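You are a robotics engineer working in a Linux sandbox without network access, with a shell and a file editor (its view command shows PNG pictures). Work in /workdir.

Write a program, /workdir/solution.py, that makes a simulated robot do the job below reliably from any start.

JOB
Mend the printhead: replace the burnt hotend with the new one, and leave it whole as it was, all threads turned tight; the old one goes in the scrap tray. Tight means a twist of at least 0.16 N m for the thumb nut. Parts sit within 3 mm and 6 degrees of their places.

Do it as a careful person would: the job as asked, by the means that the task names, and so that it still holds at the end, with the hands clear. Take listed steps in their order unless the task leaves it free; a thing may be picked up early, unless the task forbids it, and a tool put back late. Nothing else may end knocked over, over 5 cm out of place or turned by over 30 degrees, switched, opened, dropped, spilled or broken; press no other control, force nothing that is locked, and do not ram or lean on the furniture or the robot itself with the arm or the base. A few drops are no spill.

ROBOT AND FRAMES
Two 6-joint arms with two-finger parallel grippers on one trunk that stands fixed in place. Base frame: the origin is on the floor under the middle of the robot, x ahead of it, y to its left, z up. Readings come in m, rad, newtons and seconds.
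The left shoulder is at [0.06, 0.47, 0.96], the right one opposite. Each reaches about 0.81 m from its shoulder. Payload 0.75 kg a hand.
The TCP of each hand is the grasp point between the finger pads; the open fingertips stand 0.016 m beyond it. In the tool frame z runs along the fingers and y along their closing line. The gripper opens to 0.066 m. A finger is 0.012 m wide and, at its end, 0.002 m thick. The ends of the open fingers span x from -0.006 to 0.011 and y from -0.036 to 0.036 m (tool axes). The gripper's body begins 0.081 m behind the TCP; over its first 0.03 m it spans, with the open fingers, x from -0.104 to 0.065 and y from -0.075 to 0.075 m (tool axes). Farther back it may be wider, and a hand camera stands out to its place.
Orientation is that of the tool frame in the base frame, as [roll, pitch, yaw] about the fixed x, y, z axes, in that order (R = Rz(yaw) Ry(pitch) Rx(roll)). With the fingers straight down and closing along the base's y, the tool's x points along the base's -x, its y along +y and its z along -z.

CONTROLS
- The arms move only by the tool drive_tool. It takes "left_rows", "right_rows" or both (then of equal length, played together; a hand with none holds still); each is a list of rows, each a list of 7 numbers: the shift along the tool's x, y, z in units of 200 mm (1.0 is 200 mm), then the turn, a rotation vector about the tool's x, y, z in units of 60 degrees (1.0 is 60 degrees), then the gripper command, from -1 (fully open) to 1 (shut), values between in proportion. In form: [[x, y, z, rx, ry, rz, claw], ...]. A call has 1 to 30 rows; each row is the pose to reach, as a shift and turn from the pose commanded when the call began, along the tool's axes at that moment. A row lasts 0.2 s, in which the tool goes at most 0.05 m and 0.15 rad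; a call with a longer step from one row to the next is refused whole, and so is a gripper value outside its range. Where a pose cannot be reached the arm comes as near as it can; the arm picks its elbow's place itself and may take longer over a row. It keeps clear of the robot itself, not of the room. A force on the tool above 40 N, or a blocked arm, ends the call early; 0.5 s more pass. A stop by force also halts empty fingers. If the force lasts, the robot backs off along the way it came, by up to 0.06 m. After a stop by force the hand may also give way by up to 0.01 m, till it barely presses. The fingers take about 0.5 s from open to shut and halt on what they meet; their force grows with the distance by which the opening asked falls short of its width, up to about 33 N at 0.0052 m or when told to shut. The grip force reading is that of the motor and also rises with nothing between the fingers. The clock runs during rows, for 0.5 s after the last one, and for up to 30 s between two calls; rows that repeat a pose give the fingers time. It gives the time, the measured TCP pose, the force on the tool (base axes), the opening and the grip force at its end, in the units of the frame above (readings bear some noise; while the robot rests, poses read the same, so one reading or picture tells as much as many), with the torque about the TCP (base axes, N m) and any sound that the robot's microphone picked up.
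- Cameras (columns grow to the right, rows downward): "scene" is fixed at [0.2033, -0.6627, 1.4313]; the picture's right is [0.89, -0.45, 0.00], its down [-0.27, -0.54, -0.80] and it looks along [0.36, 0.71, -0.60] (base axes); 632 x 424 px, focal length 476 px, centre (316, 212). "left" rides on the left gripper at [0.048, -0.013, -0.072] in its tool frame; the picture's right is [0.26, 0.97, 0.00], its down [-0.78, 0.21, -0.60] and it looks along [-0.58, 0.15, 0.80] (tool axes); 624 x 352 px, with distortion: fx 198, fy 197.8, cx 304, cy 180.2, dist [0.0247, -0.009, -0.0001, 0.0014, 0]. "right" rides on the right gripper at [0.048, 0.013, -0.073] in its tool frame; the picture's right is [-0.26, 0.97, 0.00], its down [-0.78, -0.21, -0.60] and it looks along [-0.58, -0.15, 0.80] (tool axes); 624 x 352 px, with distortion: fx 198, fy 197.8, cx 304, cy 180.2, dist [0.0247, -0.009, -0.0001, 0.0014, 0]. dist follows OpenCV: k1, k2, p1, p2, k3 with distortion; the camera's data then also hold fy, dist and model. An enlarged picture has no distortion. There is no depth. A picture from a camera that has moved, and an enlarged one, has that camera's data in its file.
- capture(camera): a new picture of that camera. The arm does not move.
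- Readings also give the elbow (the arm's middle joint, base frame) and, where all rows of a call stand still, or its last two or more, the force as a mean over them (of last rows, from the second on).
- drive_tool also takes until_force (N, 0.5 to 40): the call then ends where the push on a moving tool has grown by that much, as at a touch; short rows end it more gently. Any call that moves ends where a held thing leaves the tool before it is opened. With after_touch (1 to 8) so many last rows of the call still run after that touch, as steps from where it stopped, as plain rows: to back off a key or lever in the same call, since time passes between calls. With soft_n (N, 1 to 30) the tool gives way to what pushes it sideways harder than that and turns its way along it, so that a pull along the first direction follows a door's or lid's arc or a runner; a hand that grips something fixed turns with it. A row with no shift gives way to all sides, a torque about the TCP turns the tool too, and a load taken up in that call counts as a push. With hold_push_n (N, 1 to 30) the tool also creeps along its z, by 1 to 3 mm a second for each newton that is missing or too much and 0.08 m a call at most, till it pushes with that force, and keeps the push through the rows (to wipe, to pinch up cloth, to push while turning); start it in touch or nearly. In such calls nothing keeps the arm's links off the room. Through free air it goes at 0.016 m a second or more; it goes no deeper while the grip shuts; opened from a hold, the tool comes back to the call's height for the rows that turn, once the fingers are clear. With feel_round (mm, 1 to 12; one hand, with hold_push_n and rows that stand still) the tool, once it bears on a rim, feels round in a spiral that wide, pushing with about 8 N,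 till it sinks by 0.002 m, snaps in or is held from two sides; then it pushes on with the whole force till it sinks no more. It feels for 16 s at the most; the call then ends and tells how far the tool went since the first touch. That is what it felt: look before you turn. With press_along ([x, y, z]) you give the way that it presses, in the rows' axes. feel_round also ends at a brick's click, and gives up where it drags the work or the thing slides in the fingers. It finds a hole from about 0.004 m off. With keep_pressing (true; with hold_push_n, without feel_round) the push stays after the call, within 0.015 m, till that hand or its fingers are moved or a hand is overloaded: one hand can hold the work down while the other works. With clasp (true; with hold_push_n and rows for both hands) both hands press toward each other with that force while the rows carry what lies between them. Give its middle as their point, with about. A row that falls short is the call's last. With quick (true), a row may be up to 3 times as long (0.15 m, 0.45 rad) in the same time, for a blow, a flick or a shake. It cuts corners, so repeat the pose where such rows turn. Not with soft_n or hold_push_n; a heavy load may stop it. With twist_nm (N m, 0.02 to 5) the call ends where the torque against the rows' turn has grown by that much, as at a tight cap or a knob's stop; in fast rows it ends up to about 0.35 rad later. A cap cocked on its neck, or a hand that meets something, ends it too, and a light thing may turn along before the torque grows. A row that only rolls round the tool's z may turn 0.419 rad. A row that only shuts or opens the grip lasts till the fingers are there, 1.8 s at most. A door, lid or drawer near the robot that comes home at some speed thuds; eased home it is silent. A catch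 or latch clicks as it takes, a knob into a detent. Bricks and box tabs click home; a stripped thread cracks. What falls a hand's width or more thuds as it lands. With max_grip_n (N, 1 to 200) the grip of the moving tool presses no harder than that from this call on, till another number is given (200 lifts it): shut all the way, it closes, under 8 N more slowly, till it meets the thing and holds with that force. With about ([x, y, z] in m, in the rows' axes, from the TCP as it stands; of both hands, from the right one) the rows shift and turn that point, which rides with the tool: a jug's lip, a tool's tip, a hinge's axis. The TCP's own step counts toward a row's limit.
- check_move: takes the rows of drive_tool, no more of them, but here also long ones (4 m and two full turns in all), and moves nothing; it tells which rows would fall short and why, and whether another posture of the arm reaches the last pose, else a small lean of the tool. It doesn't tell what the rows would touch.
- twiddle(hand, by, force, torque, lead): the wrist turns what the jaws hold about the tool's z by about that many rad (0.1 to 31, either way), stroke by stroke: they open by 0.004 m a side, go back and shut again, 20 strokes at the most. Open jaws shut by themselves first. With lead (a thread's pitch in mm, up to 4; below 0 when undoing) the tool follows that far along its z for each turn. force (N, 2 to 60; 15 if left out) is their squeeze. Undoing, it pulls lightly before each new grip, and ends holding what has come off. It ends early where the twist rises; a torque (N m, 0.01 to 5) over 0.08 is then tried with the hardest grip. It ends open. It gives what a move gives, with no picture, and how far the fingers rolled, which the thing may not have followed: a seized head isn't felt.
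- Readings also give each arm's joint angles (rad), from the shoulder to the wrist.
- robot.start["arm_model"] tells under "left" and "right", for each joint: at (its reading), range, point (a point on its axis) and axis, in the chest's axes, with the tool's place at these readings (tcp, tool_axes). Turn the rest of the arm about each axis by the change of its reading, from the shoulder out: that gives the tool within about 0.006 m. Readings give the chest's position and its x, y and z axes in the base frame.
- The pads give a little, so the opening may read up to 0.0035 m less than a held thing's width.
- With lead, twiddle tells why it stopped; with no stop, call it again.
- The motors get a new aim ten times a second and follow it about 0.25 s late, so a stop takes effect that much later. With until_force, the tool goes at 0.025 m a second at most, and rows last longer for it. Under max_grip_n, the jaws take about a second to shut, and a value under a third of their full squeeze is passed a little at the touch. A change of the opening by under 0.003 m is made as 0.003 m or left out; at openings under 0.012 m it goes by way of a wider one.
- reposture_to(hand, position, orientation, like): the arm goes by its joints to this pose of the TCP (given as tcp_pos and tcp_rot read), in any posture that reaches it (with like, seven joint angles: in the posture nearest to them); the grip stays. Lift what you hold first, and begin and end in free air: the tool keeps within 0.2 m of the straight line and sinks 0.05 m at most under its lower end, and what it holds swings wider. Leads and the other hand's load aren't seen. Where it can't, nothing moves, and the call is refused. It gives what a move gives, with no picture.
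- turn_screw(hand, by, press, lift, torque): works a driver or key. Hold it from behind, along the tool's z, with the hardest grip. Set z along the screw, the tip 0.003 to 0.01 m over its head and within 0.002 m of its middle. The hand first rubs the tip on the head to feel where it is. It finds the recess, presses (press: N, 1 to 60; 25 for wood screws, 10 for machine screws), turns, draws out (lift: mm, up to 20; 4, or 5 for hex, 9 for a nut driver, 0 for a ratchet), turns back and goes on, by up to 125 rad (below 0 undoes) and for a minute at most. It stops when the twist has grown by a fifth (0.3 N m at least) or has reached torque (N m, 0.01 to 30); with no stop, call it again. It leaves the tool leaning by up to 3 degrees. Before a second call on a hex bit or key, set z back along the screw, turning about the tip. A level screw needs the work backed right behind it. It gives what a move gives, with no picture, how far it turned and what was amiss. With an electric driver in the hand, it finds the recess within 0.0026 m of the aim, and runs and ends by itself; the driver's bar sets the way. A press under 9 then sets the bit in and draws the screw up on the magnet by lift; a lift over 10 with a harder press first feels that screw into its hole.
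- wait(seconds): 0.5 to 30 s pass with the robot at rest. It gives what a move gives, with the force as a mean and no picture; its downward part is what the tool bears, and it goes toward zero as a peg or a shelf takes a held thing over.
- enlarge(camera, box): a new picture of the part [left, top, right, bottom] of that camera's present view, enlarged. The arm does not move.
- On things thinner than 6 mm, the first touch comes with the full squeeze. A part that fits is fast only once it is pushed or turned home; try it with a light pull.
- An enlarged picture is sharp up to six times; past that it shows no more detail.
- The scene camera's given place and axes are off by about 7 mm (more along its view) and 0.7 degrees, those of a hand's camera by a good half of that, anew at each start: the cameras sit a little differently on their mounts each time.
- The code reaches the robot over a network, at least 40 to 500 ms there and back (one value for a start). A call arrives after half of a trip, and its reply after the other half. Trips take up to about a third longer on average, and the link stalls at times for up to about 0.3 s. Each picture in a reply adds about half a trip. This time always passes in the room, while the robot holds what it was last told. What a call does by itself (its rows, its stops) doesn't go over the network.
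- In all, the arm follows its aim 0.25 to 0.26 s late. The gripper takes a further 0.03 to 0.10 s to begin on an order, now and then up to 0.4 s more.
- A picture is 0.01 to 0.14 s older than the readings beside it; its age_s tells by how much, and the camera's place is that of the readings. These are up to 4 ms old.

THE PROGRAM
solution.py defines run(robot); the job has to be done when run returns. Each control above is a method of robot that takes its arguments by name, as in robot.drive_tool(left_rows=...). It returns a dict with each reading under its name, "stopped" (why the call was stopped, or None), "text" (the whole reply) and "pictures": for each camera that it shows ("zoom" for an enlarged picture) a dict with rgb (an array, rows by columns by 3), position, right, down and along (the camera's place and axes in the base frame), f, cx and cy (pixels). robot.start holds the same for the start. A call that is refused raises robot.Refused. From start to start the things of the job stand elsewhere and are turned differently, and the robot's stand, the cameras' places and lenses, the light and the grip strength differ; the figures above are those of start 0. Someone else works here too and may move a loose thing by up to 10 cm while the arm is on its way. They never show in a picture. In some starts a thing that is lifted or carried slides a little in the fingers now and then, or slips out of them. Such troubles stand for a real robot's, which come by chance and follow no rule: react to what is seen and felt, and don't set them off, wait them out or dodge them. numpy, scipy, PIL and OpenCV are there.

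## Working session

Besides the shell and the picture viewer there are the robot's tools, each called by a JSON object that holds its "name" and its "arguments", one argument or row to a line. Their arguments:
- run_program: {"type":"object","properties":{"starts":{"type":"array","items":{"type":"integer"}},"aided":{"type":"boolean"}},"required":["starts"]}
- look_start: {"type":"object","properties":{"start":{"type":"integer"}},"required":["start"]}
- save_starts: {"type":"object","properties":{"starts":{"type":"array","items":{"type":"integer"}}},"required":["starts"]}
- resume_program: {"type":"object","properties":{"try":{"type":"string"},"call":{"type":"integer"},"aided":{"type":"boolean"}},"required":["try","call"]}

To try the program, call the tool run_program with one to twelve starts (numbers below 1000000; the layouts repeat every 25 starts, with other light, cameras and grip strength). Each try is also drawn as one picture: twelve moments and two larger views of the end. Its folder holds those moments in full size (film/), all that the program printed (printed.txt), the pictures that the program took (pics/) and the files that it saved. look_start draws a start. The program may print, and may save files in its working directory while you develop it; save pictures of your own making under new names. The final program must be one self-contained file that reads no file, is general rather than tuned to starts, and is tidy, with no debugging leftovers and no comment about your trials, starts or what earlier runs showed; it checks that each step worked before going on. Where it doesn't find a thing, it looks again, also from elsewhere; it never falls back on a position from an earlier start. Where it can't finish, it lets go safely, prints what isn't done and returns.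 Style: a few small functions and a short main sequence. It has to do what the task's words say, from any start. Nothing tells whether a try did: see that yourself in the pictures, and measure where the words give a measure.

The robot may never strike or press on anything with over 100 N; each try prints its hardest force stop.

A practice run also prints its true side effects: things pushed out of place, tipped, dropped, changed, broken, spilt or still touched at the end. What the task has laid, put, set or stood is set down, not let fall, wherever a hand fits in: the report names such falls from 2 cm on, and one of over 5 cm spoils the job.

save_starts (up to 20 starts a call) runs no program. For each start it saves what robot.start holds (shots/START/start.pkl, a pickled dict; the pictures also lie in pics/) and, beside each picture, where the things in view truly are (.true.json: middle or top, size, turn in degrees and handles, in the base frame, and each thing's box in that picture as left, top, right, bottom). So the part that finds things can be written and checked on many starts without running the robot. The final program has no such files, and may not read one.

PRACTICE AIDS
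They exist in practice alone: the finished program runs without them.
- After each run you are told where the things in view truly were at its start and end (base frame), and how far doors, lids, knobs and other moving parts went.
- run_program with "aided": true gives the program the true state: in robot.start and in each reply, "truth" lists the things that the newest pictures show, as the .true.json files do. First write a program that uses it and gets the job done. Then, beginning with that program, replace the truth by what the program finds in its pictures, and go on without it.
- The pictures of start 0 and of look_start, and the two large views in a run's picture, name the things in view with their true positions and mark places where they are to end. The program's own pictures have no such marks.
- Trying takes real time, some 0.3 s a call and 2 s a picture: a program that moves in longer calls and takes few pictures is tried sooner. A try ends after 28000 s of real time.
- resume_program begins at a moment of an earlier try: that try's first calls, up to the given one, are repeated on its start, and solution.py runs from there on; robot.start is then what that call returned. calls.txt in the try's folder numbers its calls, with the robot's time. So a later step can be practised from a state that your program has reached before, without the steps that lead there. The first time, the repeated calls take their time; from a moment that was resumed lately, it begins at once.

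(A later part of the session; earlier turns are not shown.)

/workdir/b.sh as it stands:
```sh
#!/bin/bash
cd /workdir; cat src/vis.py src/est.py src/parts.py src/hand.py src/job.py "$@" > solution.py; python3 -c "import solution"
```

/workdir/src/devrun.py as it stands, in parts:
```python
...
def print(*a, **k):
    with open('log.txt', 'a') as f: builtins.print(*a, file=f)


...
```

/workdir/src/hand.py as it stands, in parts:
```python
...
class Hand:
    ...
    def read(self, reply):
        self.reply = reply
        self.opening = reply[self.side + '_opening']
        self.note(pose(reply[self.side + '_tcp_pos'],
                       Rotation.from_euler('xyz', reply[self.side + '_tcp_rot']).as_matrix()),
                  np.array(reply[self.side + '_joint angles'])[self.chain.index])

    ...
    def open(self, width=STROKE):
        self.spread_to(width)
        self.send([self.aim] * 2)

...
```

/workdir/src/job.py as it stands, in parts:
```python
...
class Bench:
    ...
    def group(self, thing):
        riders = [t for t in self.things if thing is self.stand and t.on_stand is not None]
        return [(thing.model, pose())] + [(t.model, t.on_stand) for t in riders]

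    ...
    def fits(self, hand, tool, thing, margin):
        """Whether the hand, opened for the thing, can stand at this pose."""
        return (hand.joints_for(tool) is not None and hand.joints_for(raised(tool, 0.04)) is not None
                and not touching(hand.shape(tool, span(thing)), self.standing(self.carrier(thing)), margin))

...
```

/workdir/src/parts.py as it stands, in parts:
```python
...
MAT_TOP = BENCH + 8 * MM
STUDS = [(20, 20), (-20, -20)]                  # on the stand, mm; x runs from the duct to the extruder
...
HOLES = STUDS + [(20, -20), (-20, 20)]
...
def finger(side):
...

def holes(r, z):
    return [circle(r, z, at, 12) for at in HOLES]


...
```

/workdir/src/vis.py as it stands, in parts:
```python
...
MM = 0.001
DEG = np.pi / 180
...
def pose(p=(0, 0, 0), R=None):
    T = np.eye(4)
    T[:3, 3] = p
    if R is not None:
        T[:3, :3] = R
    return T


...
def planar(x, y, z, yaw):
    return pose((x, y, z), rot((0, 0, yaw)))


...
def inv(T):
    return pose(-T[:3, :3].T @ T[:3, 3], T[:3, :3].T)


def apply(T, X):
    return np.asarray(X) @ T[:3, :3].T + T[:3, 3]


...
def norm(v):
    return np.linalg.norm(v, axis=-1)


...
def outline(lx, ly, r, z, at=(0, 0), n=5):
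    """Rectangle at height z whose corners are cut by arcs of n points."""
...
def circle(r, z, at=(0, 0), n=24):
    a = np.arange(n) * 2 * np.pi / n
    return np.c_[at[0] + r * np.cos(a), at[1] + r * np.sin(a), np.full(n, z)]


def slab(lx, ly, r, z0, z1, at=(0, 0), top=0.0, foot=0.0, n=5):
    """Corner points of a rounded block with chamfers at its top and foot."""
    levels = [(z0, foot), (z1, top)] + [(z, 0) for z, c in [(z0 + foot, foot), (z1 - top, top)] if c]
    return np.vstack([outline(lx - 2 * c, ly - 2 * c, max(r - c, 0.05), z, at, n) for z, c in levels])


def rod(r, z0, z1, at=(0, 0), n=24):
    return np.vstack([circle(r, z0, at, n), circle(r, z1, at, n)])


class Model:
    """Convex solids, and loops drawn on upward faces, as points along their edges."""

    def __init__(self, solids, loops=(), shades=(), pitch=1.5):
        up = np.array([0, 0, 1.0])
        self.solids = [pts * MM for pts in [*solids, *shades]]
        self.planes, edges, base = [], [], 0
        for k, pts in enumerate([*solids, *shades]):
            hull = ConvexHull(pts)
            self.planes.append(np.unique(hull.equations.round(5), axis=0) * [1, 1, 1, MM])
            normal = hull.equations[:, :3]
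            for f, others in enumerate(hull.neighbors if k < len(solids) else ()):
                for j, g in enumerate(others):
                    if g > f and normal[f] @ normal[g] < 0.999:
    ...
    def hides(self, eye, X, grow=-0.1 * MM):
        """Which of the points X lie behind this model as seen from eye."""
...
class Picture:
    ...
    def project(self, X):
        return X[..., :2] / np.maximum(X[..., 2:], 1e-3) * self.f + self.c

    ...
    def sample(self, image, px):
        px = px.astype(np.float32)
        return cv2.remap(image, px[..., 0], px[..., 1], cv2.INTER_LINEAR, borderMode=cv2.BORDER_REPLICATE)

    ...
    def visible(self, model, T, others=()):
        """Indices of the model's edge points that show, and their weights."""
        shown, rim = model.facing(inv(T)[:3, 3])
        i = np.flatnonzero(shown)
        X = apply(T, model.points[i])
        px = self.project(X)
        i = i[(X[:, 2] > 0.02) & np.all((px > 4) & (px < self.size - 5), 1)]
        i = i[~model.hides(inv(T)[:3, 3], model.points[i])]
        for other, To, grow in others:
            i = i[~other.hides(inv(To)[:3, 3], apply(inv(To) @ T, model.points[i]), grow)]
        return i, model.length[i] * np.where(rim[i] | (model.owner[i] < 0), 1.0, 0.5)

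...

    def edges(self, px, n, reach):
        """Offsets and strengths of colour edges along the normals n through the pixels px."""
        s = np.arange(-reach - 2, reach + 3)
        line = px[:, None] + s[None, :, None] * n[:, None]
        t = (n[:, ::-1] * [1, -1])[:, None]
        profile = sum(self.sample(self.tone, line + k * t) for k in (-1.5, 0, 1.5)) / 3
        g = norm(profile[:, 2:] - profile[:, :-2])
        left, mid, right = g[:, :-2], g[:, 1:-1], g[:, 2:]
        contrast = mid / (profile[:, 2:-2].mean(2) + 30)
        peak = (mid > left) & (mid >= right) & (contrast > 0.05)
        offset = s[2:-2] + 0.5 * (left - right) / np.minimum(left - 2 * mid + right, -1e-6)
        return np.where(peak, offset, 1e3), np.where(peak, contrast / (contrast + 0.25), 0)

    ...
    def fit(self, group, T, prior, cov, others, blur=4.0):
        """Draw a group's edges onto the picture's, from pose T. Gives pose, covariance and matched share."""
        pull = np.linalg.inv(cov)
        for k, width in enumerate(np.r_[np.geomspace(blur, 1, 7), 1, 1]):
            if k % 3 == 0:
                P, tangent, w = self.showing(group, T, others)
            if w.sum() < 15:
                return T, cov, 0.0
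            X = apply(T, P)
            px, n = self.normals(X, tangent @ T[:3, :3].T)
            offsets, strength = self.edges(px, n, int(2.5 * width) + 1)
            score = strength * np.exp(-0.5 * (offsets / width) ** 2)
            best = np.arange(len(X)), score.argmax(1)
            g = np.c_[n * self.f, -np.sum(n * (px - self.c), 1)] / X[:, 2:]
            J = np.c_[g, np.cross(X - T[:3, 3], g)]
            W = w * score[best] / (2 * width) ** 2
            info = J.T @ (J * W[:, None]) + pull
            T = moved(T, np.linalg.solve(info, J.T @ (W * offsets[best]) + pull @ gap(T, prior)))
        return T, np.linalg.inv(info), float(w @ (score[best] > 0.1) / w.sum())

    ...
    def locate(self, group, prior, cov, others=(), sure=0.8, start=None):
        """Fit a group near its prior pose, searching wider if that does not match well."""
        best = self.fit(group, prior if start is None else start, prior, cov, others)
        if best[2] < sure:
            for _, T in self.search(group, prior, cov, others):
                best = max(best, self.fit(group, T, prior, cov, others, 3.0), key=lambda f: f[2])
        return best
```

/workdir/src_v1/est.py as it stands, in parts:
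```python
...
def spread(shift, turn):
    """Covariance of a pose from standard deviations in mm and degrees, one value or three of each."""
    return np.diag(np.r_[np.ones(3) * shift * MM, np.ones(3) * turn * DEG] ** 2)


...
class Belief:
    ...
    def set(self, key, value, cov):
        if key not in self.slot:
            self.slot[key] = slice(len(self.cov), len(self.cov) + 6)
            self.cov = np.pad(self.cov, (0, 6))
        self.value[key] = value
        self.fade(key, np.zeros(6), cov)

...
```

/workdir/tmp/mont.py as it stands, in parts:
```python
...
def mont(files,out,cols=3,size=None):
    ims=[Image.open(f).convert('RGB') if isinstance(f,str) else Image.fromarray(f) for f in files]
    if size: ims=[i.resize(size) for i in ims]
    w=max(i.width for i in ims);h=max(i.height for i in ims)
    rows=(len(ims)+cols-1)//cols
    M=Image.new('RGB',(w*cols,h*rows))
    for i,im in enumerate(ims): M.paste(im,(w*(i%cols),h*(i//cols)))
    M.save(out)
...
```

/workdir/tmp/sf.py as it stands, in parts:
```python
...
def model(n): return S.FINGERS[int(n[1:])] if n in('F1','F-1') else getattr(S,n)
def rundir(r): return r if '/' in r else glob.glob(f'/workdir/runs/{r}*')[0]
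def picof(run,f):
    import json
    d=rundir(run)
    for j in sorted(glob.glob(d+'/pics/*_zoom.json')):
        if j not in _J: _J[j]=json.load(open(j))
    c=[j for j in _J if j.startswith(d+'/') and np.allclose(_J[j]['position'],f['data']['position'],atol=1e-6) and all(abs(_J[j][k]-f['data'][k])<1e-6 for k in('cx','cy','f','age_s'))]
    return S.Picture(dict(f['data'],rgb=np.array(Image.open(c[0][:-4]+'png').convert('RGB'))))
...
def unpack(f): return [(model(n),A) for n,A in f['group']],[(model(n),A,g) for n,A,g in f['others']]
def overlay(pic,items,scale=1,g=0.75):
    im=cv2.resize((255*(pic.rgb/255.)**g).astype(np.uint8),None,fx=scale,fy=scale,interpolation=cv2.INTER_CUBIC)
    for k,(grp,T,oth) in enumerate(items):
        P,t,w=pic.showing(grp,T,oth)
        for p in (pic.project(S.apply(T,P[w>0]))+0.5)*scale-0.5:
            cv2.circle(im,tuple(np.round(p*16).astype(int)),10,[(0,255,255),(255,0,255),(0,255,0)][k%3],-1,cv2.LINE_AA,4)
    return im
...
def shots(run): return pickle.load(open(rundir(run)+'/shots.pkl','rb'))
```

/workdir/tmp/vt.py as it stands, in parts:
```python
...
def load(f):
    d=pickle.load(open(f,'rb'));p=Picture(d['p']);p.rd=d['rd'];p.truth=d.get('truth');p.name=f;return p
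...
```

View /workdir/tmp/a.png

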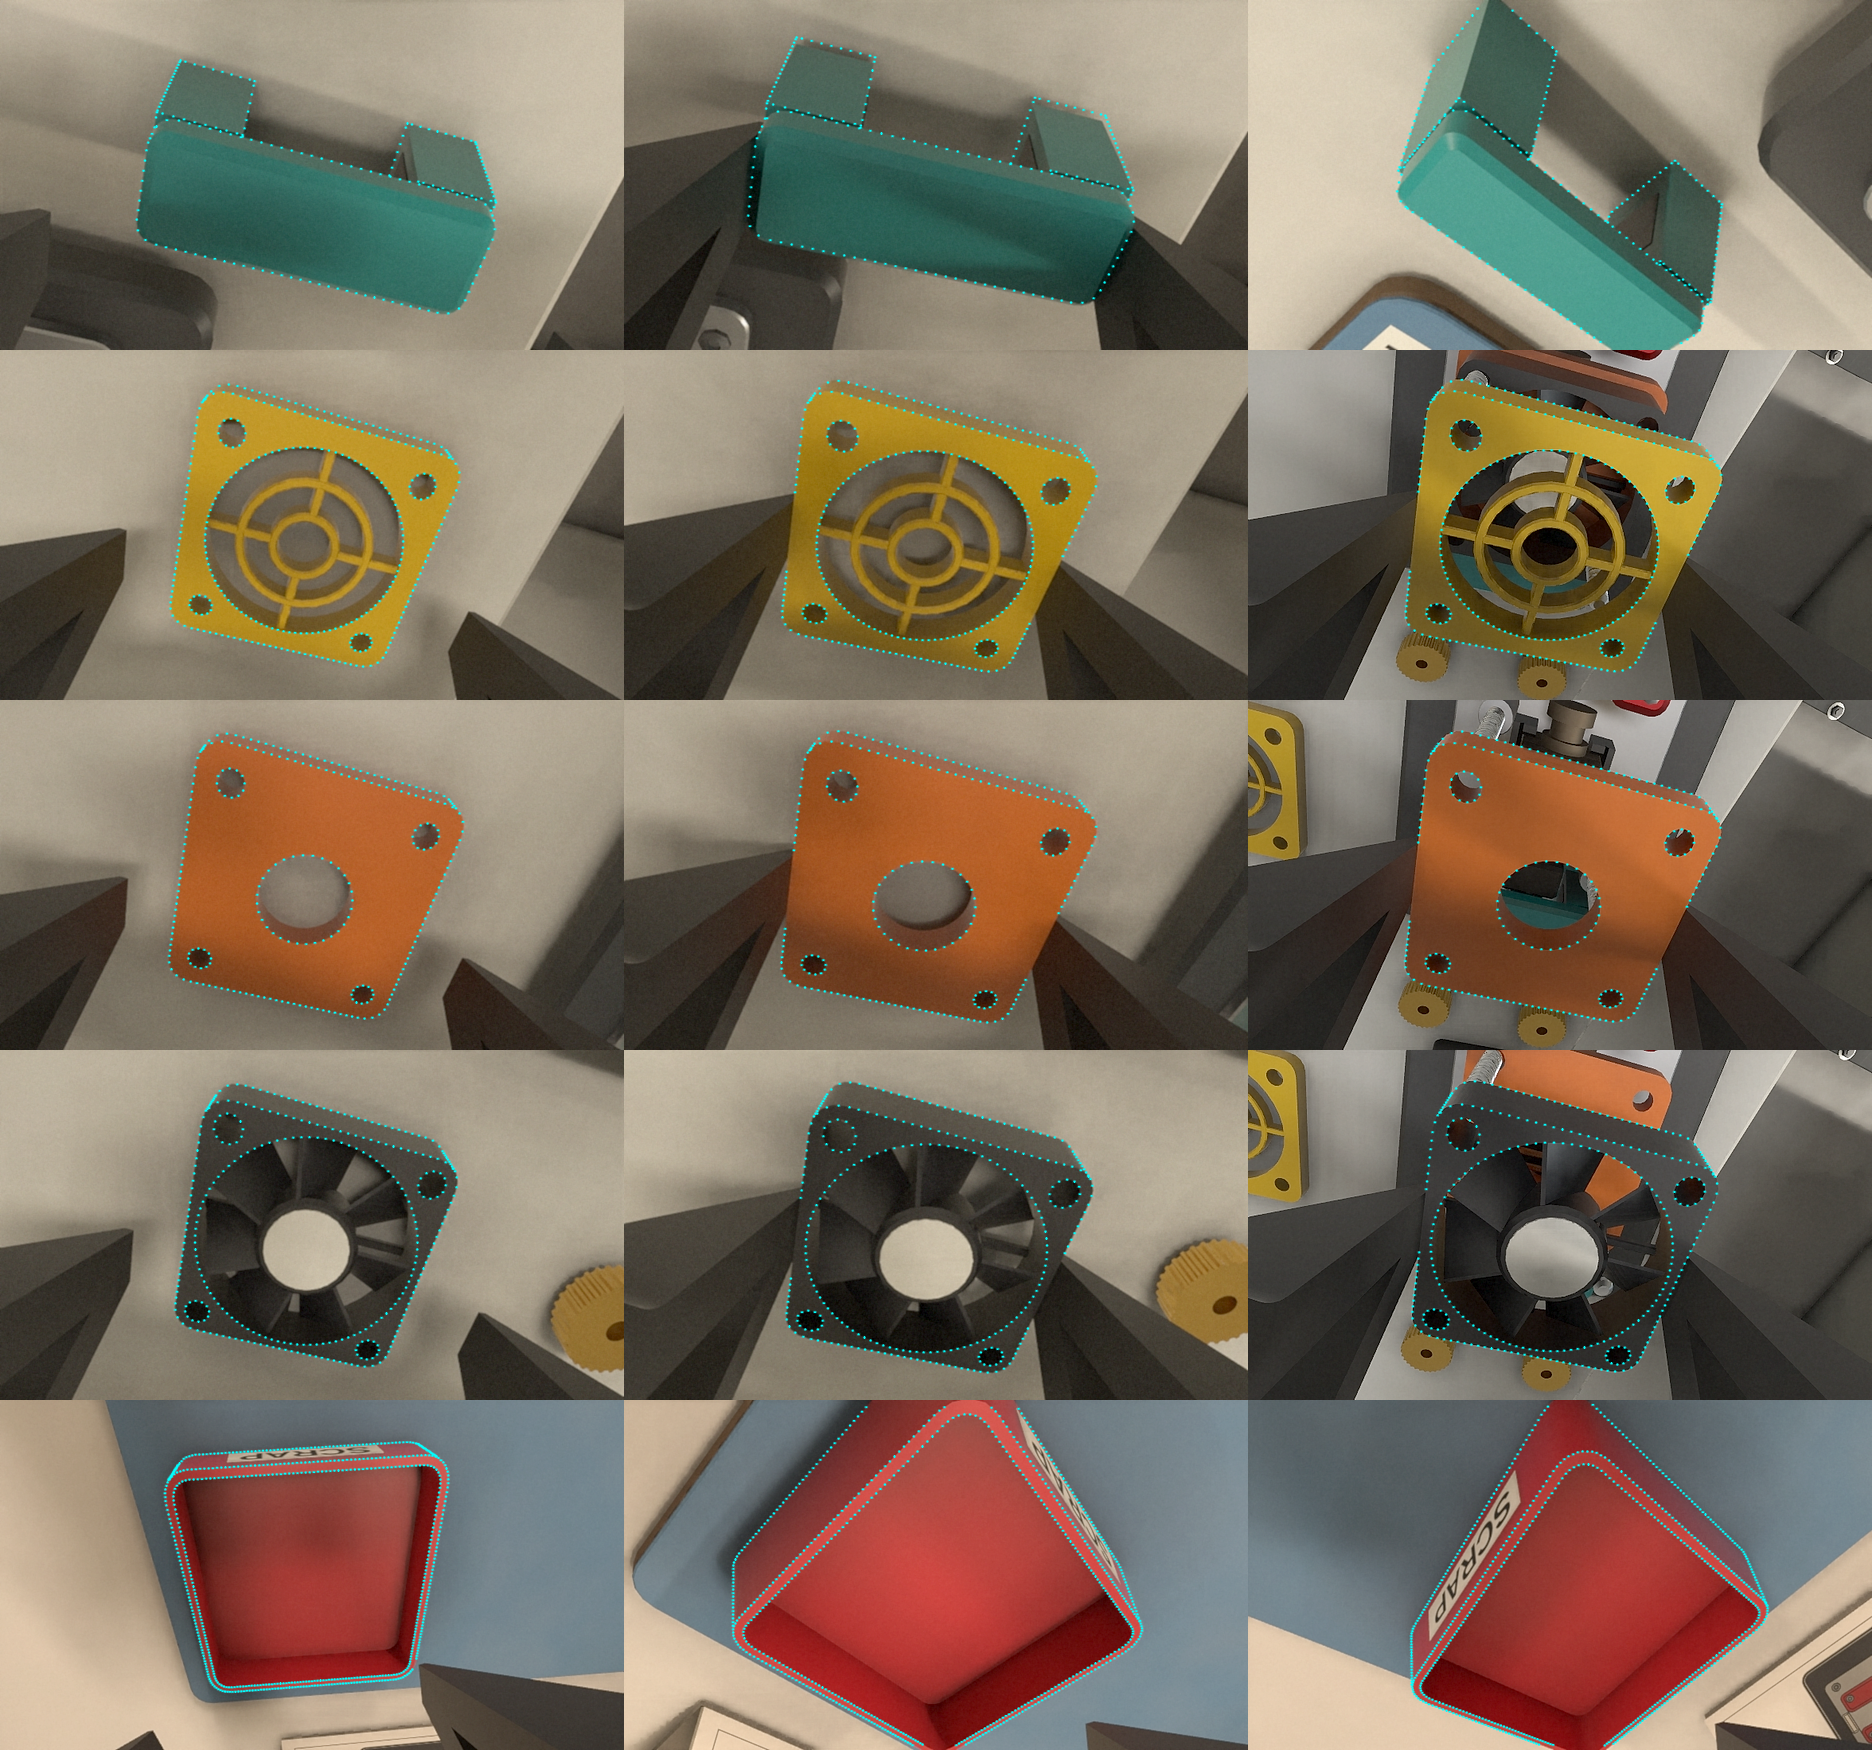

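```bash
cd /workdir; python3 - <<'EOF'
s=open('src/vis.py').read()
s=s.replace('''    """Convex solids, and loops drawn on upward faces, as points along their edges."""

    def __init__(self, solids, loops=(), shades=(), pitch=1.5):
        up = np.array([0, 0, 1.0])
''','''    """Convex solids, and loops drawn on upward faces, as points along their edges, which may be rough."""

    def __init__(self, solids, loops=(), shades=(), pitch=1.5, rough=0.0):
        up = np.array([0, 0, 1.0])
        self.rough = rough * MM
''')
s=s.replace("i = i[~model.hides(inv(T)[:3, 3], model.points[i])]","i = i[(model.owner[i] < 0) | ~model.hides(inv(T)[:3, 3], model.points[i])]")
s=s.replace('''    def edges(self, px, n, reach):''','''    def edges(self, px, n, reach, grain=1.0):''')
s=s.replace("profile = sum(self.sample(self.tone, line + k * t) for k in (-1.5, 0, 1.5)) / 3","profile = sum(self.sample(self.tone, line + k * grain * t) for k in (-1.5, 0, 1.5)) / 3")
s=s.replace('''        for k, width in enumerate(np.r_[np.geomspace(blur, 1, 7), 1, 1]):''','''        grain = max(1, group[0][0].rough * self.f[0] / T[2, 3])
        for k, width in enumerate(np.maximum(grain, np.r_[np.geomspace(blur, 1, 7), 1, 1])):''')
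s=s.replace("self.edges(px, n, int(2.5 * width) + 1)","self.edges(px, n, int(2.5 * width) + 1, grain)")
open('src/vis.py','w').write(s)
s=open('src/parts.py').read()
a=s.index('def holes(');b=s.index('PALM = ')
s=s[:a]+'''def plate(width, height, *loops):
    holes = [circle(2.75, height, at, 12) for at in HOLES]
    return Model([slab(width, width, 5.1, 0, height)], holes + [circle(r, z, n=40) for r, z in loops])


def bracket(u, v):
    """The two walls, each with a lead-in, of one corner of the hotend's cradle."""
    section = [(0, 20), (3.1, 20), (0, 30), (1.1, 32), (3.1, 32)]
    return [np.array([(u * a, v * (12.4 + d), z) for a in (9, 17.5) for d, z in section]),
            np.array([(u * (14.4 + d), v * b, z) for b in (8.5, 12.4) for d, z in section])]


def lying(solid):
    """Lays a solid of the hotend along its axis."""
    return solid[:, [2, 0, 1]] + (0, 0, 12)


FINGERS = {side: finger(side) for side in (1, -1)}
STAND = Model(
    [slab(159.8, 99.9, 8.1, 4.5, 18, (10, 0), top=4), slab(135.5, 67.3, 4.7, 18, 20, (12, 0)),
     slab(42, 42, 5.2, 20, 46.2, (53, 0), n=2)]
    + [slab(41.7, 12.6, 3.5, 46.2, 56.2, (53, v), top=2, n=3) for v in (14.5, -14.5)]
    + [rod(r, z0, z1, at, 12) for at in STUDS for r, z0, z1 in [(4.8, 20, 44), (2.5, 44, 84)]]
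    + [rod(3, 20, 26.8, (-39, v), 12) for v in (19.75, -19.75)]
    + [wall for u in (1, -1) for v in (1, -1) for wall in bracket(u, v)],
    [circle(3.2, 56.2, (53 + u, v), 10) for u in (16.1, -16.1) for v in (16.1, -16.1)])
NUT = Model([rod(11.7, 3, 13)], [circle(2.75, 13, n=12)], pitch=1.0, rough=0.35)
GUARD = plate(54, 8, (21.9, 8))
FAN = plate(49.9, 15, (8.9, 14.2))
CLAMP = plate(53.9, 8, (10.45, 8))
DUCT = Model([slab(17.7, 51.9, 2.6, 24.1, 31, top=2.1, n=3)]
             + [slab(18, 12.5, 0.05, 0, 23.5, (0, v), n=2) for v in (19.65, -19.65)])
HOTEND = Model(
    [lying(slab(23.4, 23.4, 0.05, u - 0.95, u + 0.95, n=2)) for u in np.arange(-3, 4) * 4.33]
    + [lying(rod(r, u0, u1, n=16)) for r, u0, u1 in [(7, 14, 17), (5, 17, 22), (7, 22, 26), (2.6, -20, -14)]]
    + [lying(slab(19.8, 20, 1.1, -30.9, -20, n=2))], shades=[lying(rod(4, -40, 14, n=8))])
TRAY = Model([slab(106, 96, 9.6, 3, 30)], [outline(100, 90, 6.6, 30)])
'''+s[b:]
open('src/parts.py','w').write(s)
EOF
cd tmp; cat > c1.py <<'EOF'
from m1 import *
import time,collections
res=collections.defaultdict(list);ims=[]
for d in sorted(glob.glob('/workdir/runs/017*')):
    seen=set()
    for f in fits(d):
        n=f['group'][0][0]
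        if n[0]=='F' and n!='FAN' or (f['call'],n) in seen: continue
        seen.add((f['call'],n))
        if n=='STAND' and len(res[n])>40: continue
        g,o=unpack(f);pic=picof(d,f);t=time.time()
        T,c,m=pic.locate(g,f['prior'],f['cov'],o,start=f['T'])
        res[n].append((m,f['match'],time.time()-t))
for n,v in res.items():
    v=np.array(v);print(n,np.sort(v[:,0]),v[:,1].mean(),v[:,2].mean())
for d in sorted(glob.glob('/workdir/runs/017*')):
    for s in shots(d):
        if s['tag']=='new':
            pic=picof(d,s)
            t=[x for x in s['truth'] if x['name']=='new hotend']
            if not t: continue
            T=inv(s['camera'])@planar(*t[0]['centre'][:2],MAT_TOP,(t[0]['yaw']-180)*DEG)@pose((.007,0,0))
            oth=[(model,inv(s['mount'])@pose((0,sd*s['opening']/2,0)),1e-3) for sd,model in FINGERS.items()]
            T,c,m=pic.locate([(HOTEND,pose())],T,spread(6,3),oth,sure=.99)
            print(round(m,2),end=' ')
            if len(ims)<12: ims.append(overlay(pic,[([(HOTEND,pose())],T,oth)] if len(ims)%4 in(1,3) else []))
mont(ims,'a.png',4)
EOF
python3 c1.py
```

```text
STAND [0.88 0.89 0.9  0.9  0.9  0.9  0.91 0.91 0.92 0.92 0.93 0.93 0.93 0.93 0.93 0.93 0.93 0.94 0.94 0.94 0.94 0.94 0.95 0.95 0.95 0.95 0.95 0.96 0.96 0.96 0.96 0.97 0.97 0.97 0.97 0.98 0.98 0.98 0.98
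 0.98 1.  ] 0.9419977763162335 0.12074671722039944
NUT [0.94 0.96 0.96 0.96 0.96 0.97 0.97 0.97 0.97 0.97 0.98 0.98 0.98 0.98 0.98 0.98 0.98 0.98 0.99 0.99 0.99 0.99 0.99 0.99 0.99 0.99 0.99 0.99 0.99 1.   1.   1.   1.   1.   1.   1.  ] 0.6869737804671924 0.011739896403418647
GUARD [0.98 0.98 0.99 0.99 1.   1.   1.   1.   1.  ] 0.8125274686868914 0.015458398395114474
FAN [0.97 0.98 0.99 0.99 0.99 1.   1.   1.   1.  ] 0.9871026198369715 0.014844867918226454
CLAMP [0.98 0.99 0.99 1.   1.   1.   1.   1.   1.  ] 0.9930697421314816 0.01500399907430013
DUCT [0.93 0.98 0.98 0.98 0.99 0.99 0.99 0.99 0.99] 0.8206083440163354 0.012661933898925781
0.82 0.9 0.9 0.82 0.92 0.93 0.66 0.9 0.9 0.6 0.88 0.73 0.88 0.88 0.66 0.86 0.9 0.83 0.92 0.9 0.64 0.9 
```

View /workdir/tmp/a.png

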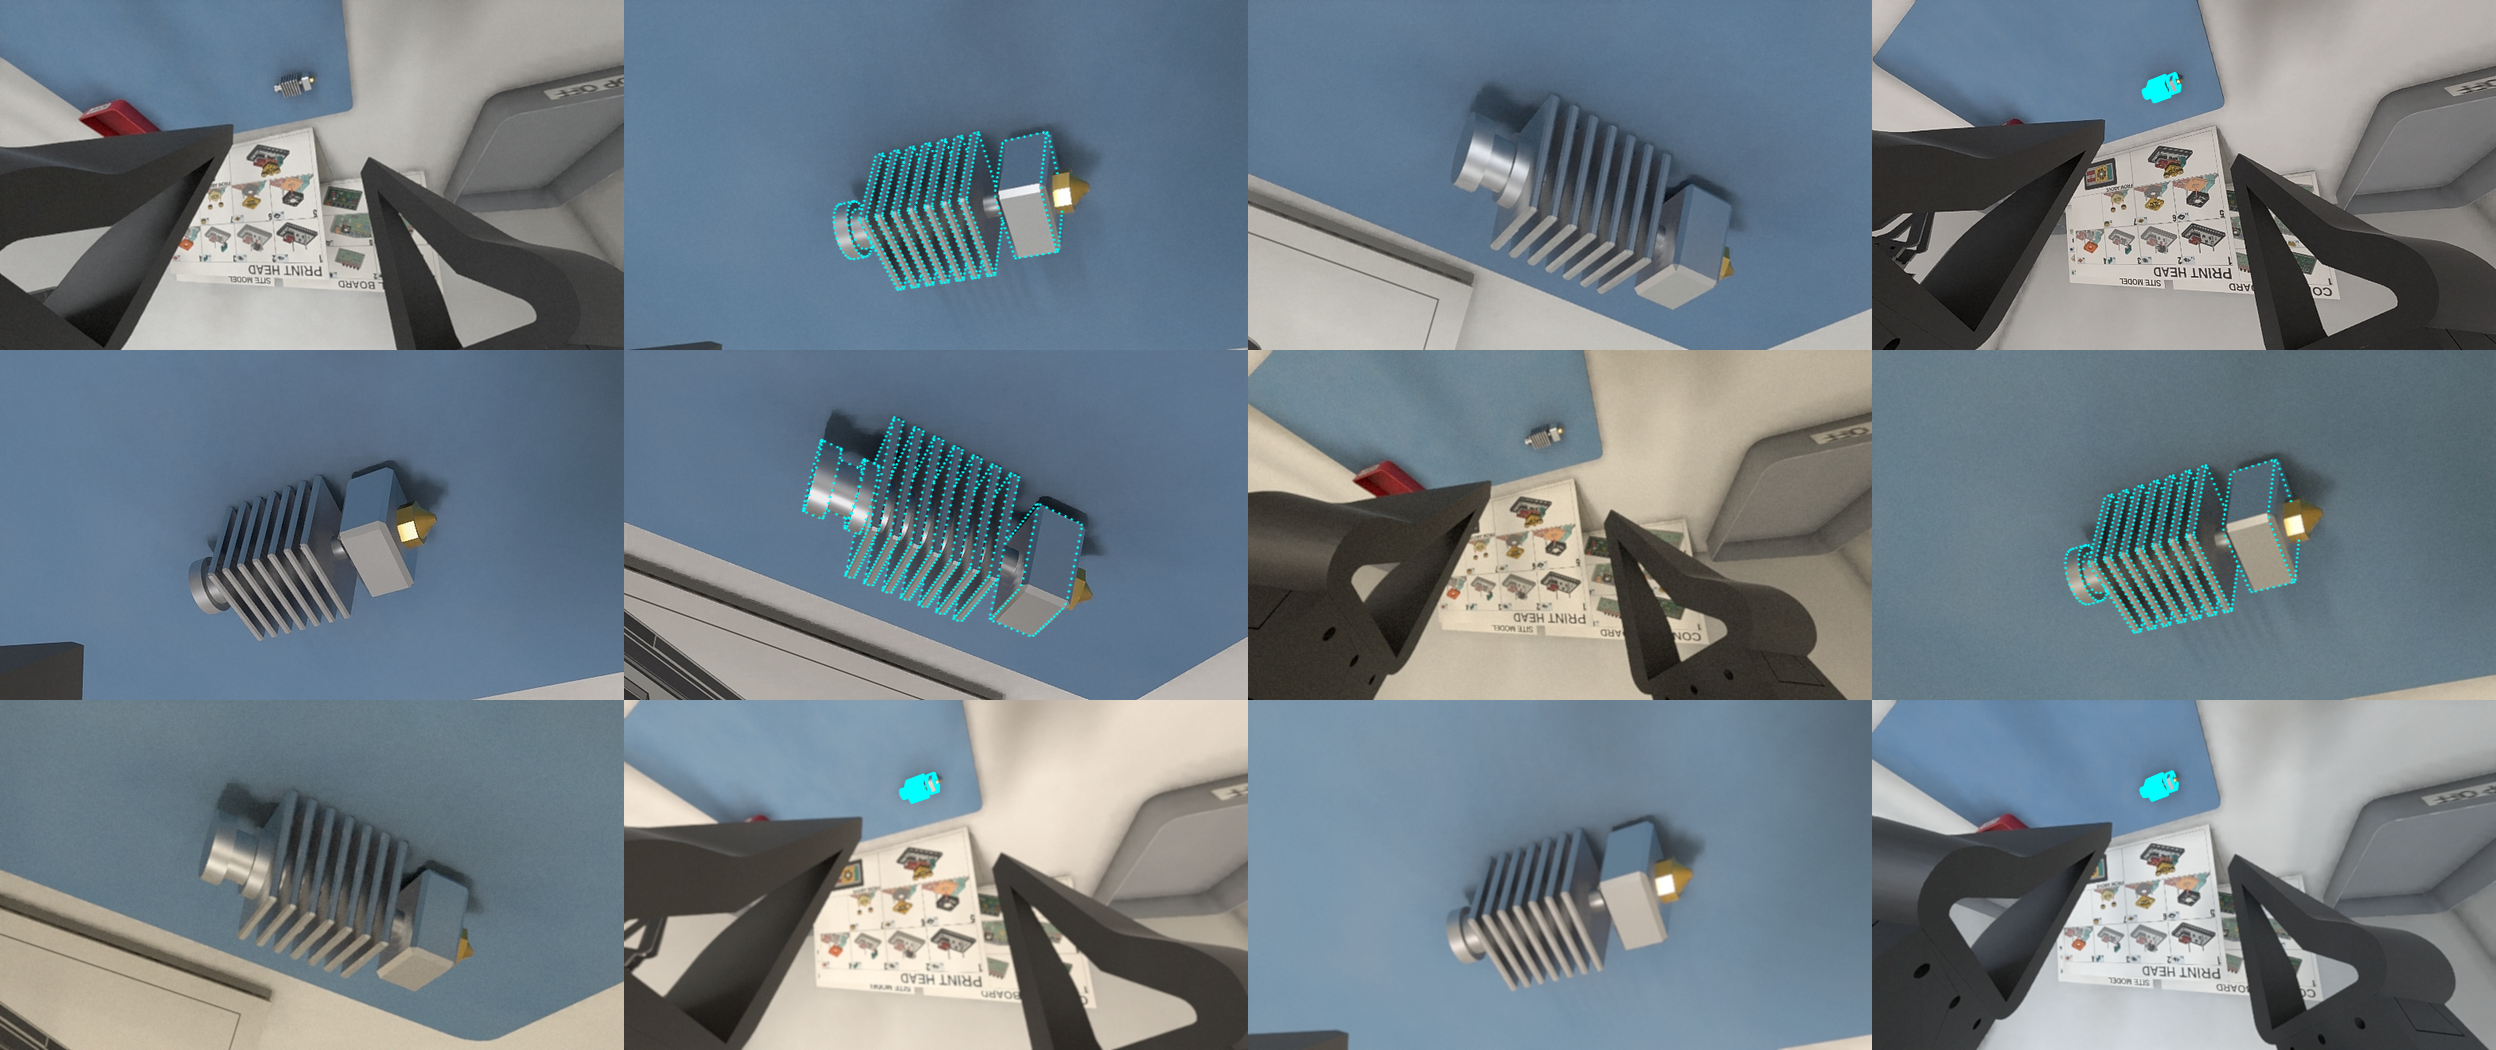

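```bash
cd /workdir/tmp; cat > c2.py <<'EOF'
from m1 import *
import os
for n in range(25):
    st=pickle.load(open(f'/workdir/shots/{n}/start.pkl','rb'))
    out=[]
    for cam in('left','right'):
        im=st['pictures'][cam]['rgb'].reshape(-1,3).astype(float)
        b=im.sum(1);w=np.median(im[b>np.percentile(b,80)],0)
        lo=np.median(im[(b<np.percentile(b,30))],0)
        out+=[w/w.mean(),w.mean().round(),lo/lo.mean()]
    if n<8: print(n,*out)
ims=[]
for d in sorted(glob.glob('/workdir/runs/017*')):
    n=int(d.split('start')[1])
    st=pickle.load(open(f'/workdir/shots/{n}/start.pkl','rb'))
    im=st['pictures']['left']['rgb'].reshape(-1,3).astype(float);b=im.sum(1);w=np.median(im[b>np.percentile(b,80)],0)
    s=[s for s in shots(d) if s['tag']=='mat'][0];pic=picof(d,s)
    def at(p): 
        px=pic.project(apply(inv(s['camera']),np.array(p)));return pic.tone[int(px[1]),int(px[0])]
    print(n,w,'mat',at((.52,.03,.748))/w,'bench',at((.52,.22,.74))/w)
    t=pic.tone/w
    bg=cv2.medianBlur(pic.rgb,51).astype(np.float32)
    odd=norm(pic.tone-bg)/(norm(bg)+20)
    o=pic.rgb.copy();o[odd>0.25]=(255,0,255);ims.append(o)
mont(ims,'a.png',3)
EOF
python3 c2.py
```

```text
0 [1.07 1.02 0.92] 190.0 [1.09 1.02 0.89] [1.08 1.02 0.91] 176.0 [1.12 1.   0.88]
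1 [1.03 1.   0.97] 169.0 [1.04 1.   0.96] [1.01 1.01 0.98] 194.0 [0.99 1.02 0.99]
2 [1.06 1.03 0.91] 155.0 [1.09 1.04 0.87] [1.05 1.03 0.93] 170.0 [1.07 1.03 0.9 ]
3 [1.08 1.01 0.92] 178.0 [1.1  1.02 0.88] [1.06 1.01 0.93] 174.0 [1.09 1.   0.91]
4 [1.04 1.01 0.95] 180.0 [1.05 1.02 0.92] [1.06 1.01 0.94] 159.0 [1.08 0.98 0.93]
5 [1.02 1.   0.97] 168.0 [1.01 1.01 0.97] [1.04 1.01 0.95] 161.0 [1.03 1.03 0.93]
6 [1.04 0.99 0.96] 180.0 [1.05 1.01 0.94] [1.01 1.01 0.98] 150.0 [1.02 1.02 0.96]
7 [1.12 1.   0.88] 160.0 [1.18 1.   0.82] [1.04 1.02 0.94] 169.0 [1.03 1.03 0.94]
1 [174. 170. 164.] mat [0.38 0.55 0.74] bench [0.77 0.77 0.78]
10 [160. 154. 148.] mat [0.47 0.65 0.86] bench [0.27 0.27 0.28]
13 [193. 178. 153.] mat [0.44 0.62 0.81] bench [0.24 0.23 0.23]
15 [254. 247. 225.] mat [0.41 0.54 0.69] bench [0.67 0.63 0.63]
19 [195. 199. 198.] mat [0.44 0.6  0.79] bench [0.81 0.8  0.79]
23 [200. 189. 171.] mat [0.45 0.62 0.81] bench [0.95 0.93 0.92]
4 [186. 182. 171.] mat [0.37 0.52 0.68] bench [0.15 0.16 0.15]
8 [179. 174. 160.] mat [0.44 0.6  0.8 ] bench [0.82 0.81 0.8 ]
```

View /workdir/tmp/a.png

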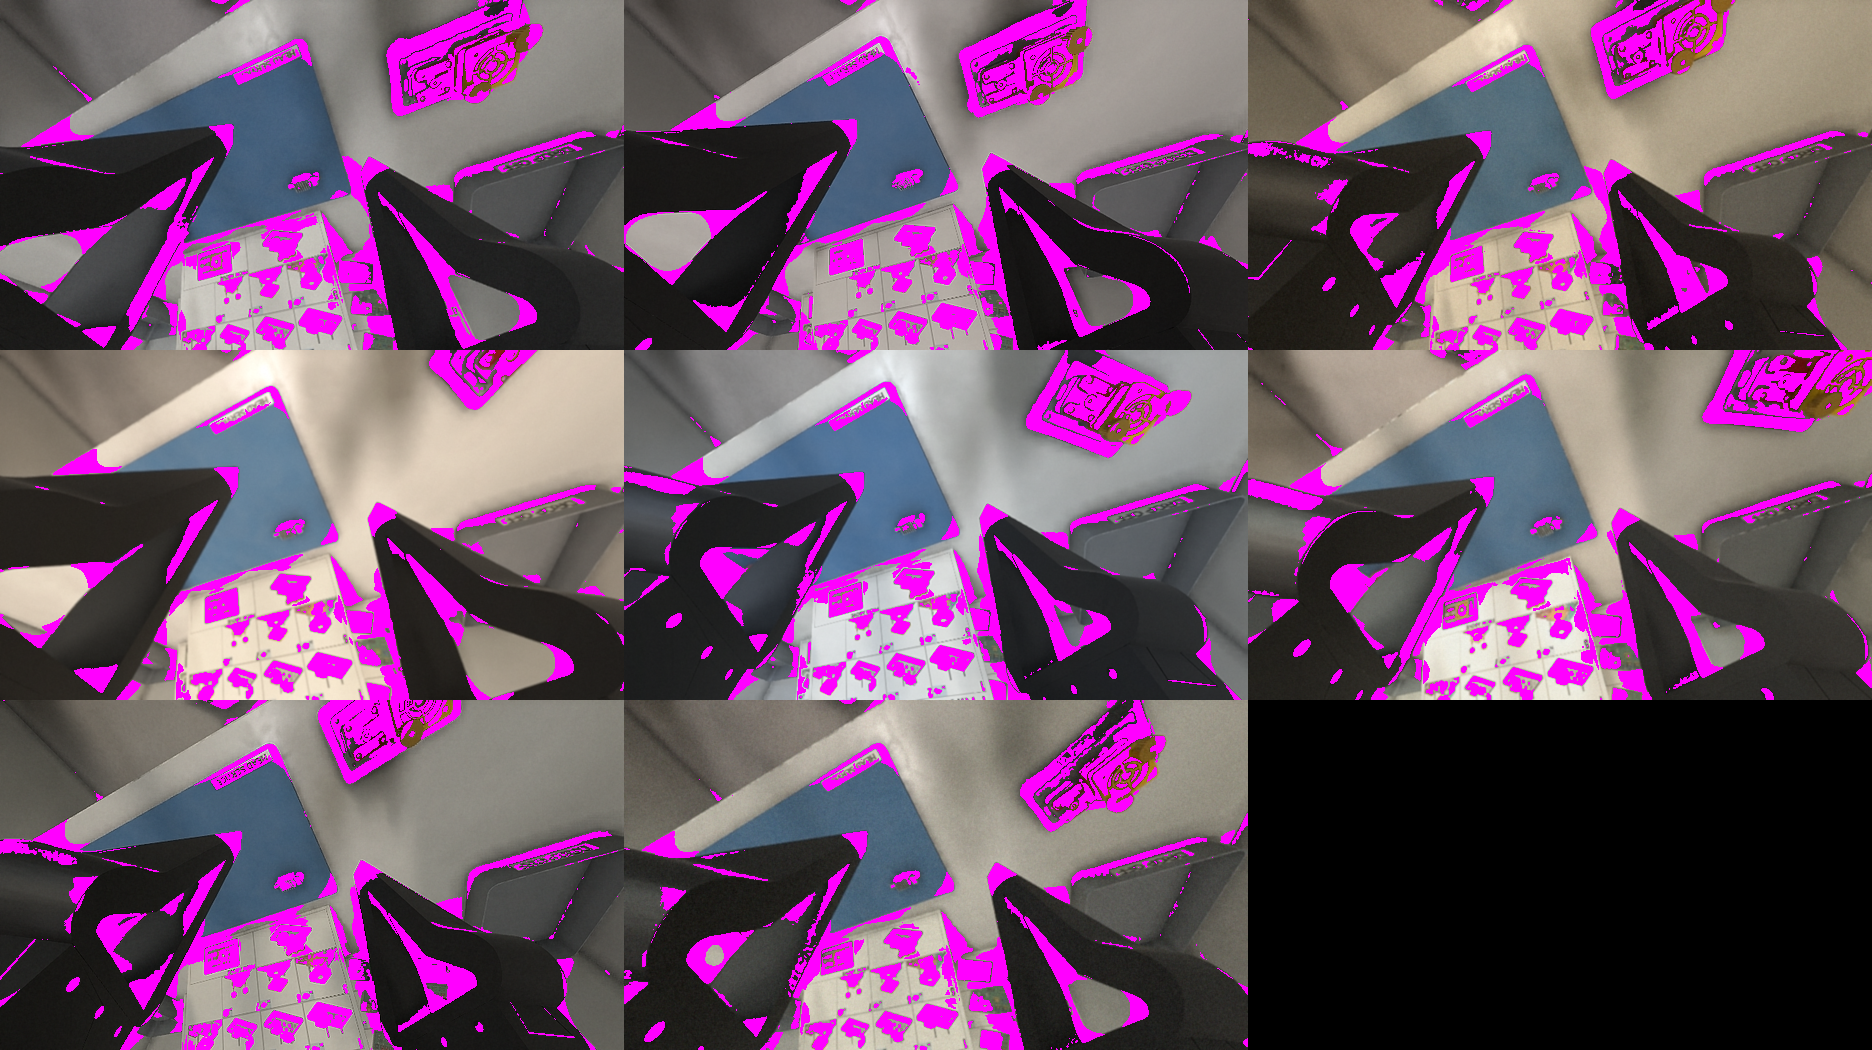

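```bash
cd /workdir; cat src/x9.py | head -40; grep -h "twist\|pop\|click" runs/01[0-6]*/printed.txt runs/017_start13/log.txt | sort | uniq -c | sort -rn | head -8; cd tmp; python3 - <<'EOF'
from m1 import *
d=rundir('017_start13');s=[s for s in shots(d) if s['tag']=='mat'][0];pic=picof(d,s);C=s['camera']
for px in [(455,170),(600,125),(452,215)]:
  for z in(.74,.80):
    ray=C[:3,:3]@pic.ray(px);print(px,z,(C[:3,3]+ray*(z-C[2,3])/ray[2]).round(3)*1000)
L=pickle.load(open(d+'/log.pkl','rb'));print([k for k in L[20][3]]);print([l[3]['text'] for l in L if 'pop' in l[3]['text']][0][-400:])
EOF
```

```text
def main(robot):
    B, L = restore('/workdir/runs/014_start13/state_seated.pkl', robot)
    L.read(robot.start)
    grp = [(STAND, pose()), (DUCT, pose((-.039, 0, .02))), (CLAMP, pose((0, 0, .044))), (FAN, pose((0, 0, .052))), (GUARD, pose((0, 0, .067)))] + [(NUT, pose((u * MM, v * MM, .075))) for u, v in STUDS]
    def see(group=grp):
        S = B['stand']
        pic = L.photo(apply(S, [(u, v, z) for u in (-.06, .08) for v in (-.04, .04) for z in (.02, .085)]))
        eff = L.effects(S, 'stand'); prior = inv(L.camera) @ S
        T, cov, m = pic.locate(group, prior, B.link(eff)[1], L.in_front())
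        d = gap(prior, T); print('see', robot.n, round(m, 2), d[:3] * 1000, d[3:] / DEG, pic.f[0])
        if m > 0.7: B.learn(eff, gap(prior, T), cov)
        print([(t['name'], t['centre'], t.get('yaw')) for t in robot.truth or [] if 'nut' in t['name'] or 'stand' in t['name']])
    def at(z): return B['stand'] @ pose((.02, .02, z + TIP), pointing(np.pi))
    def roll(to, claw, **k):
        d = (to - L.aim[5]) * L.roll_sense
        n = int(abs(d) / 0.41) + 1
        rows = [[0, 0, 0, 0, 0, 0, claw]] + [[0, 0, 0, 0, 0, float(d * j / n / (60 * DEG)), claw] for j in range(1, n + 1)]
        L.claw = claw
        L.read(robot.drive_tool(left_rows=rows, **k)); L.aim[5] = L.q[5] if L.reply['stopped'] else to
        r = L.reply
        print('roll', robot.n, r['time'], 'q5', L.q[5].round(3), 'lag', (L.q[5] - to).round(4), 'err', err(L, at(0.0795))[:3], 'axis', (inv(B['stand']) @ L.tool)[:2, 2] / DEG, 'open', L.opening, r['left_grip_force'], r['left_wrist_force'], r['left_wrist_torque'])
    wide = 1 - 2 * 0.034 / 0.066
    roll(1.0, wide)
    L.move(pose(at(0.0795)[:3, 3], L.tool[:3, :3])); L.trim(pose(at(0.0795)[:3, 3], L.tool[:3, :3]))
    roll(1.0, 1.0, max_grip_n=200)
    for k in range(14):
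        roll(L.aim[5] - 0.08, 1.0)
        if k % 2: see(grp[:-2])
    print(L.reply['text'])
    for k in range(10):
        roll(L.aim[5] + 0.06, 1.0)
        if k % 2: see(grp[:-2])
(455, 170) 0.74 [777. 364. 740.]
(455, 170) 0.8 [717. 327. 800.]
(600, 125) 0.74 [779. 605. 740.]
(600, 125) 0.8 [719. 525. 800.]
(452, 215) 0.74 [924. 360. 740.]
(452, 215) 0.8 [838. 324. 800.]
['stopped', 'text', 'time', 'left_tcp_pos', 'left_tcp_rot', 'left_wrist_force', 'left_wrist_torque', 'left_opening', 'left_grip_force', 'left_joint angles', 'left_elbow', 'right_tcp_pos', 'right_tcp_rot', 'right_wrist_force', 'right_wrist_torque', 'right_opening', 'right_grip_force', 'right_joint angles', 'right_elbow', "left joints allow a turn about the tool's z of", 'chest position', 'chest axes', 'truth']

right_mean force: [0.24, 0.08, 0.02]
right_wrist_torque: [0.0, 0.01, 0.02]
right_opening: 0.066
right_grip_force: 0.0
right_joint angles: [0.276, 0.791, 0.0, 0.665, 0.019, 1.681, -0.026]
right_elbow: [0.306, -0.4009, 1.1289]
left joints allow a turn about the tool's z of: [4.887, -1.047]
chest position: [0.0, 0.0001, 0.96]
chest axes: [[1.0, 0.0, 0.0], [0.0, 1.0, 0.0], [0.0, 0.0, 1.0]]
heard: popgrep: runs/017_start13/log.txt: No such file or directory
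```

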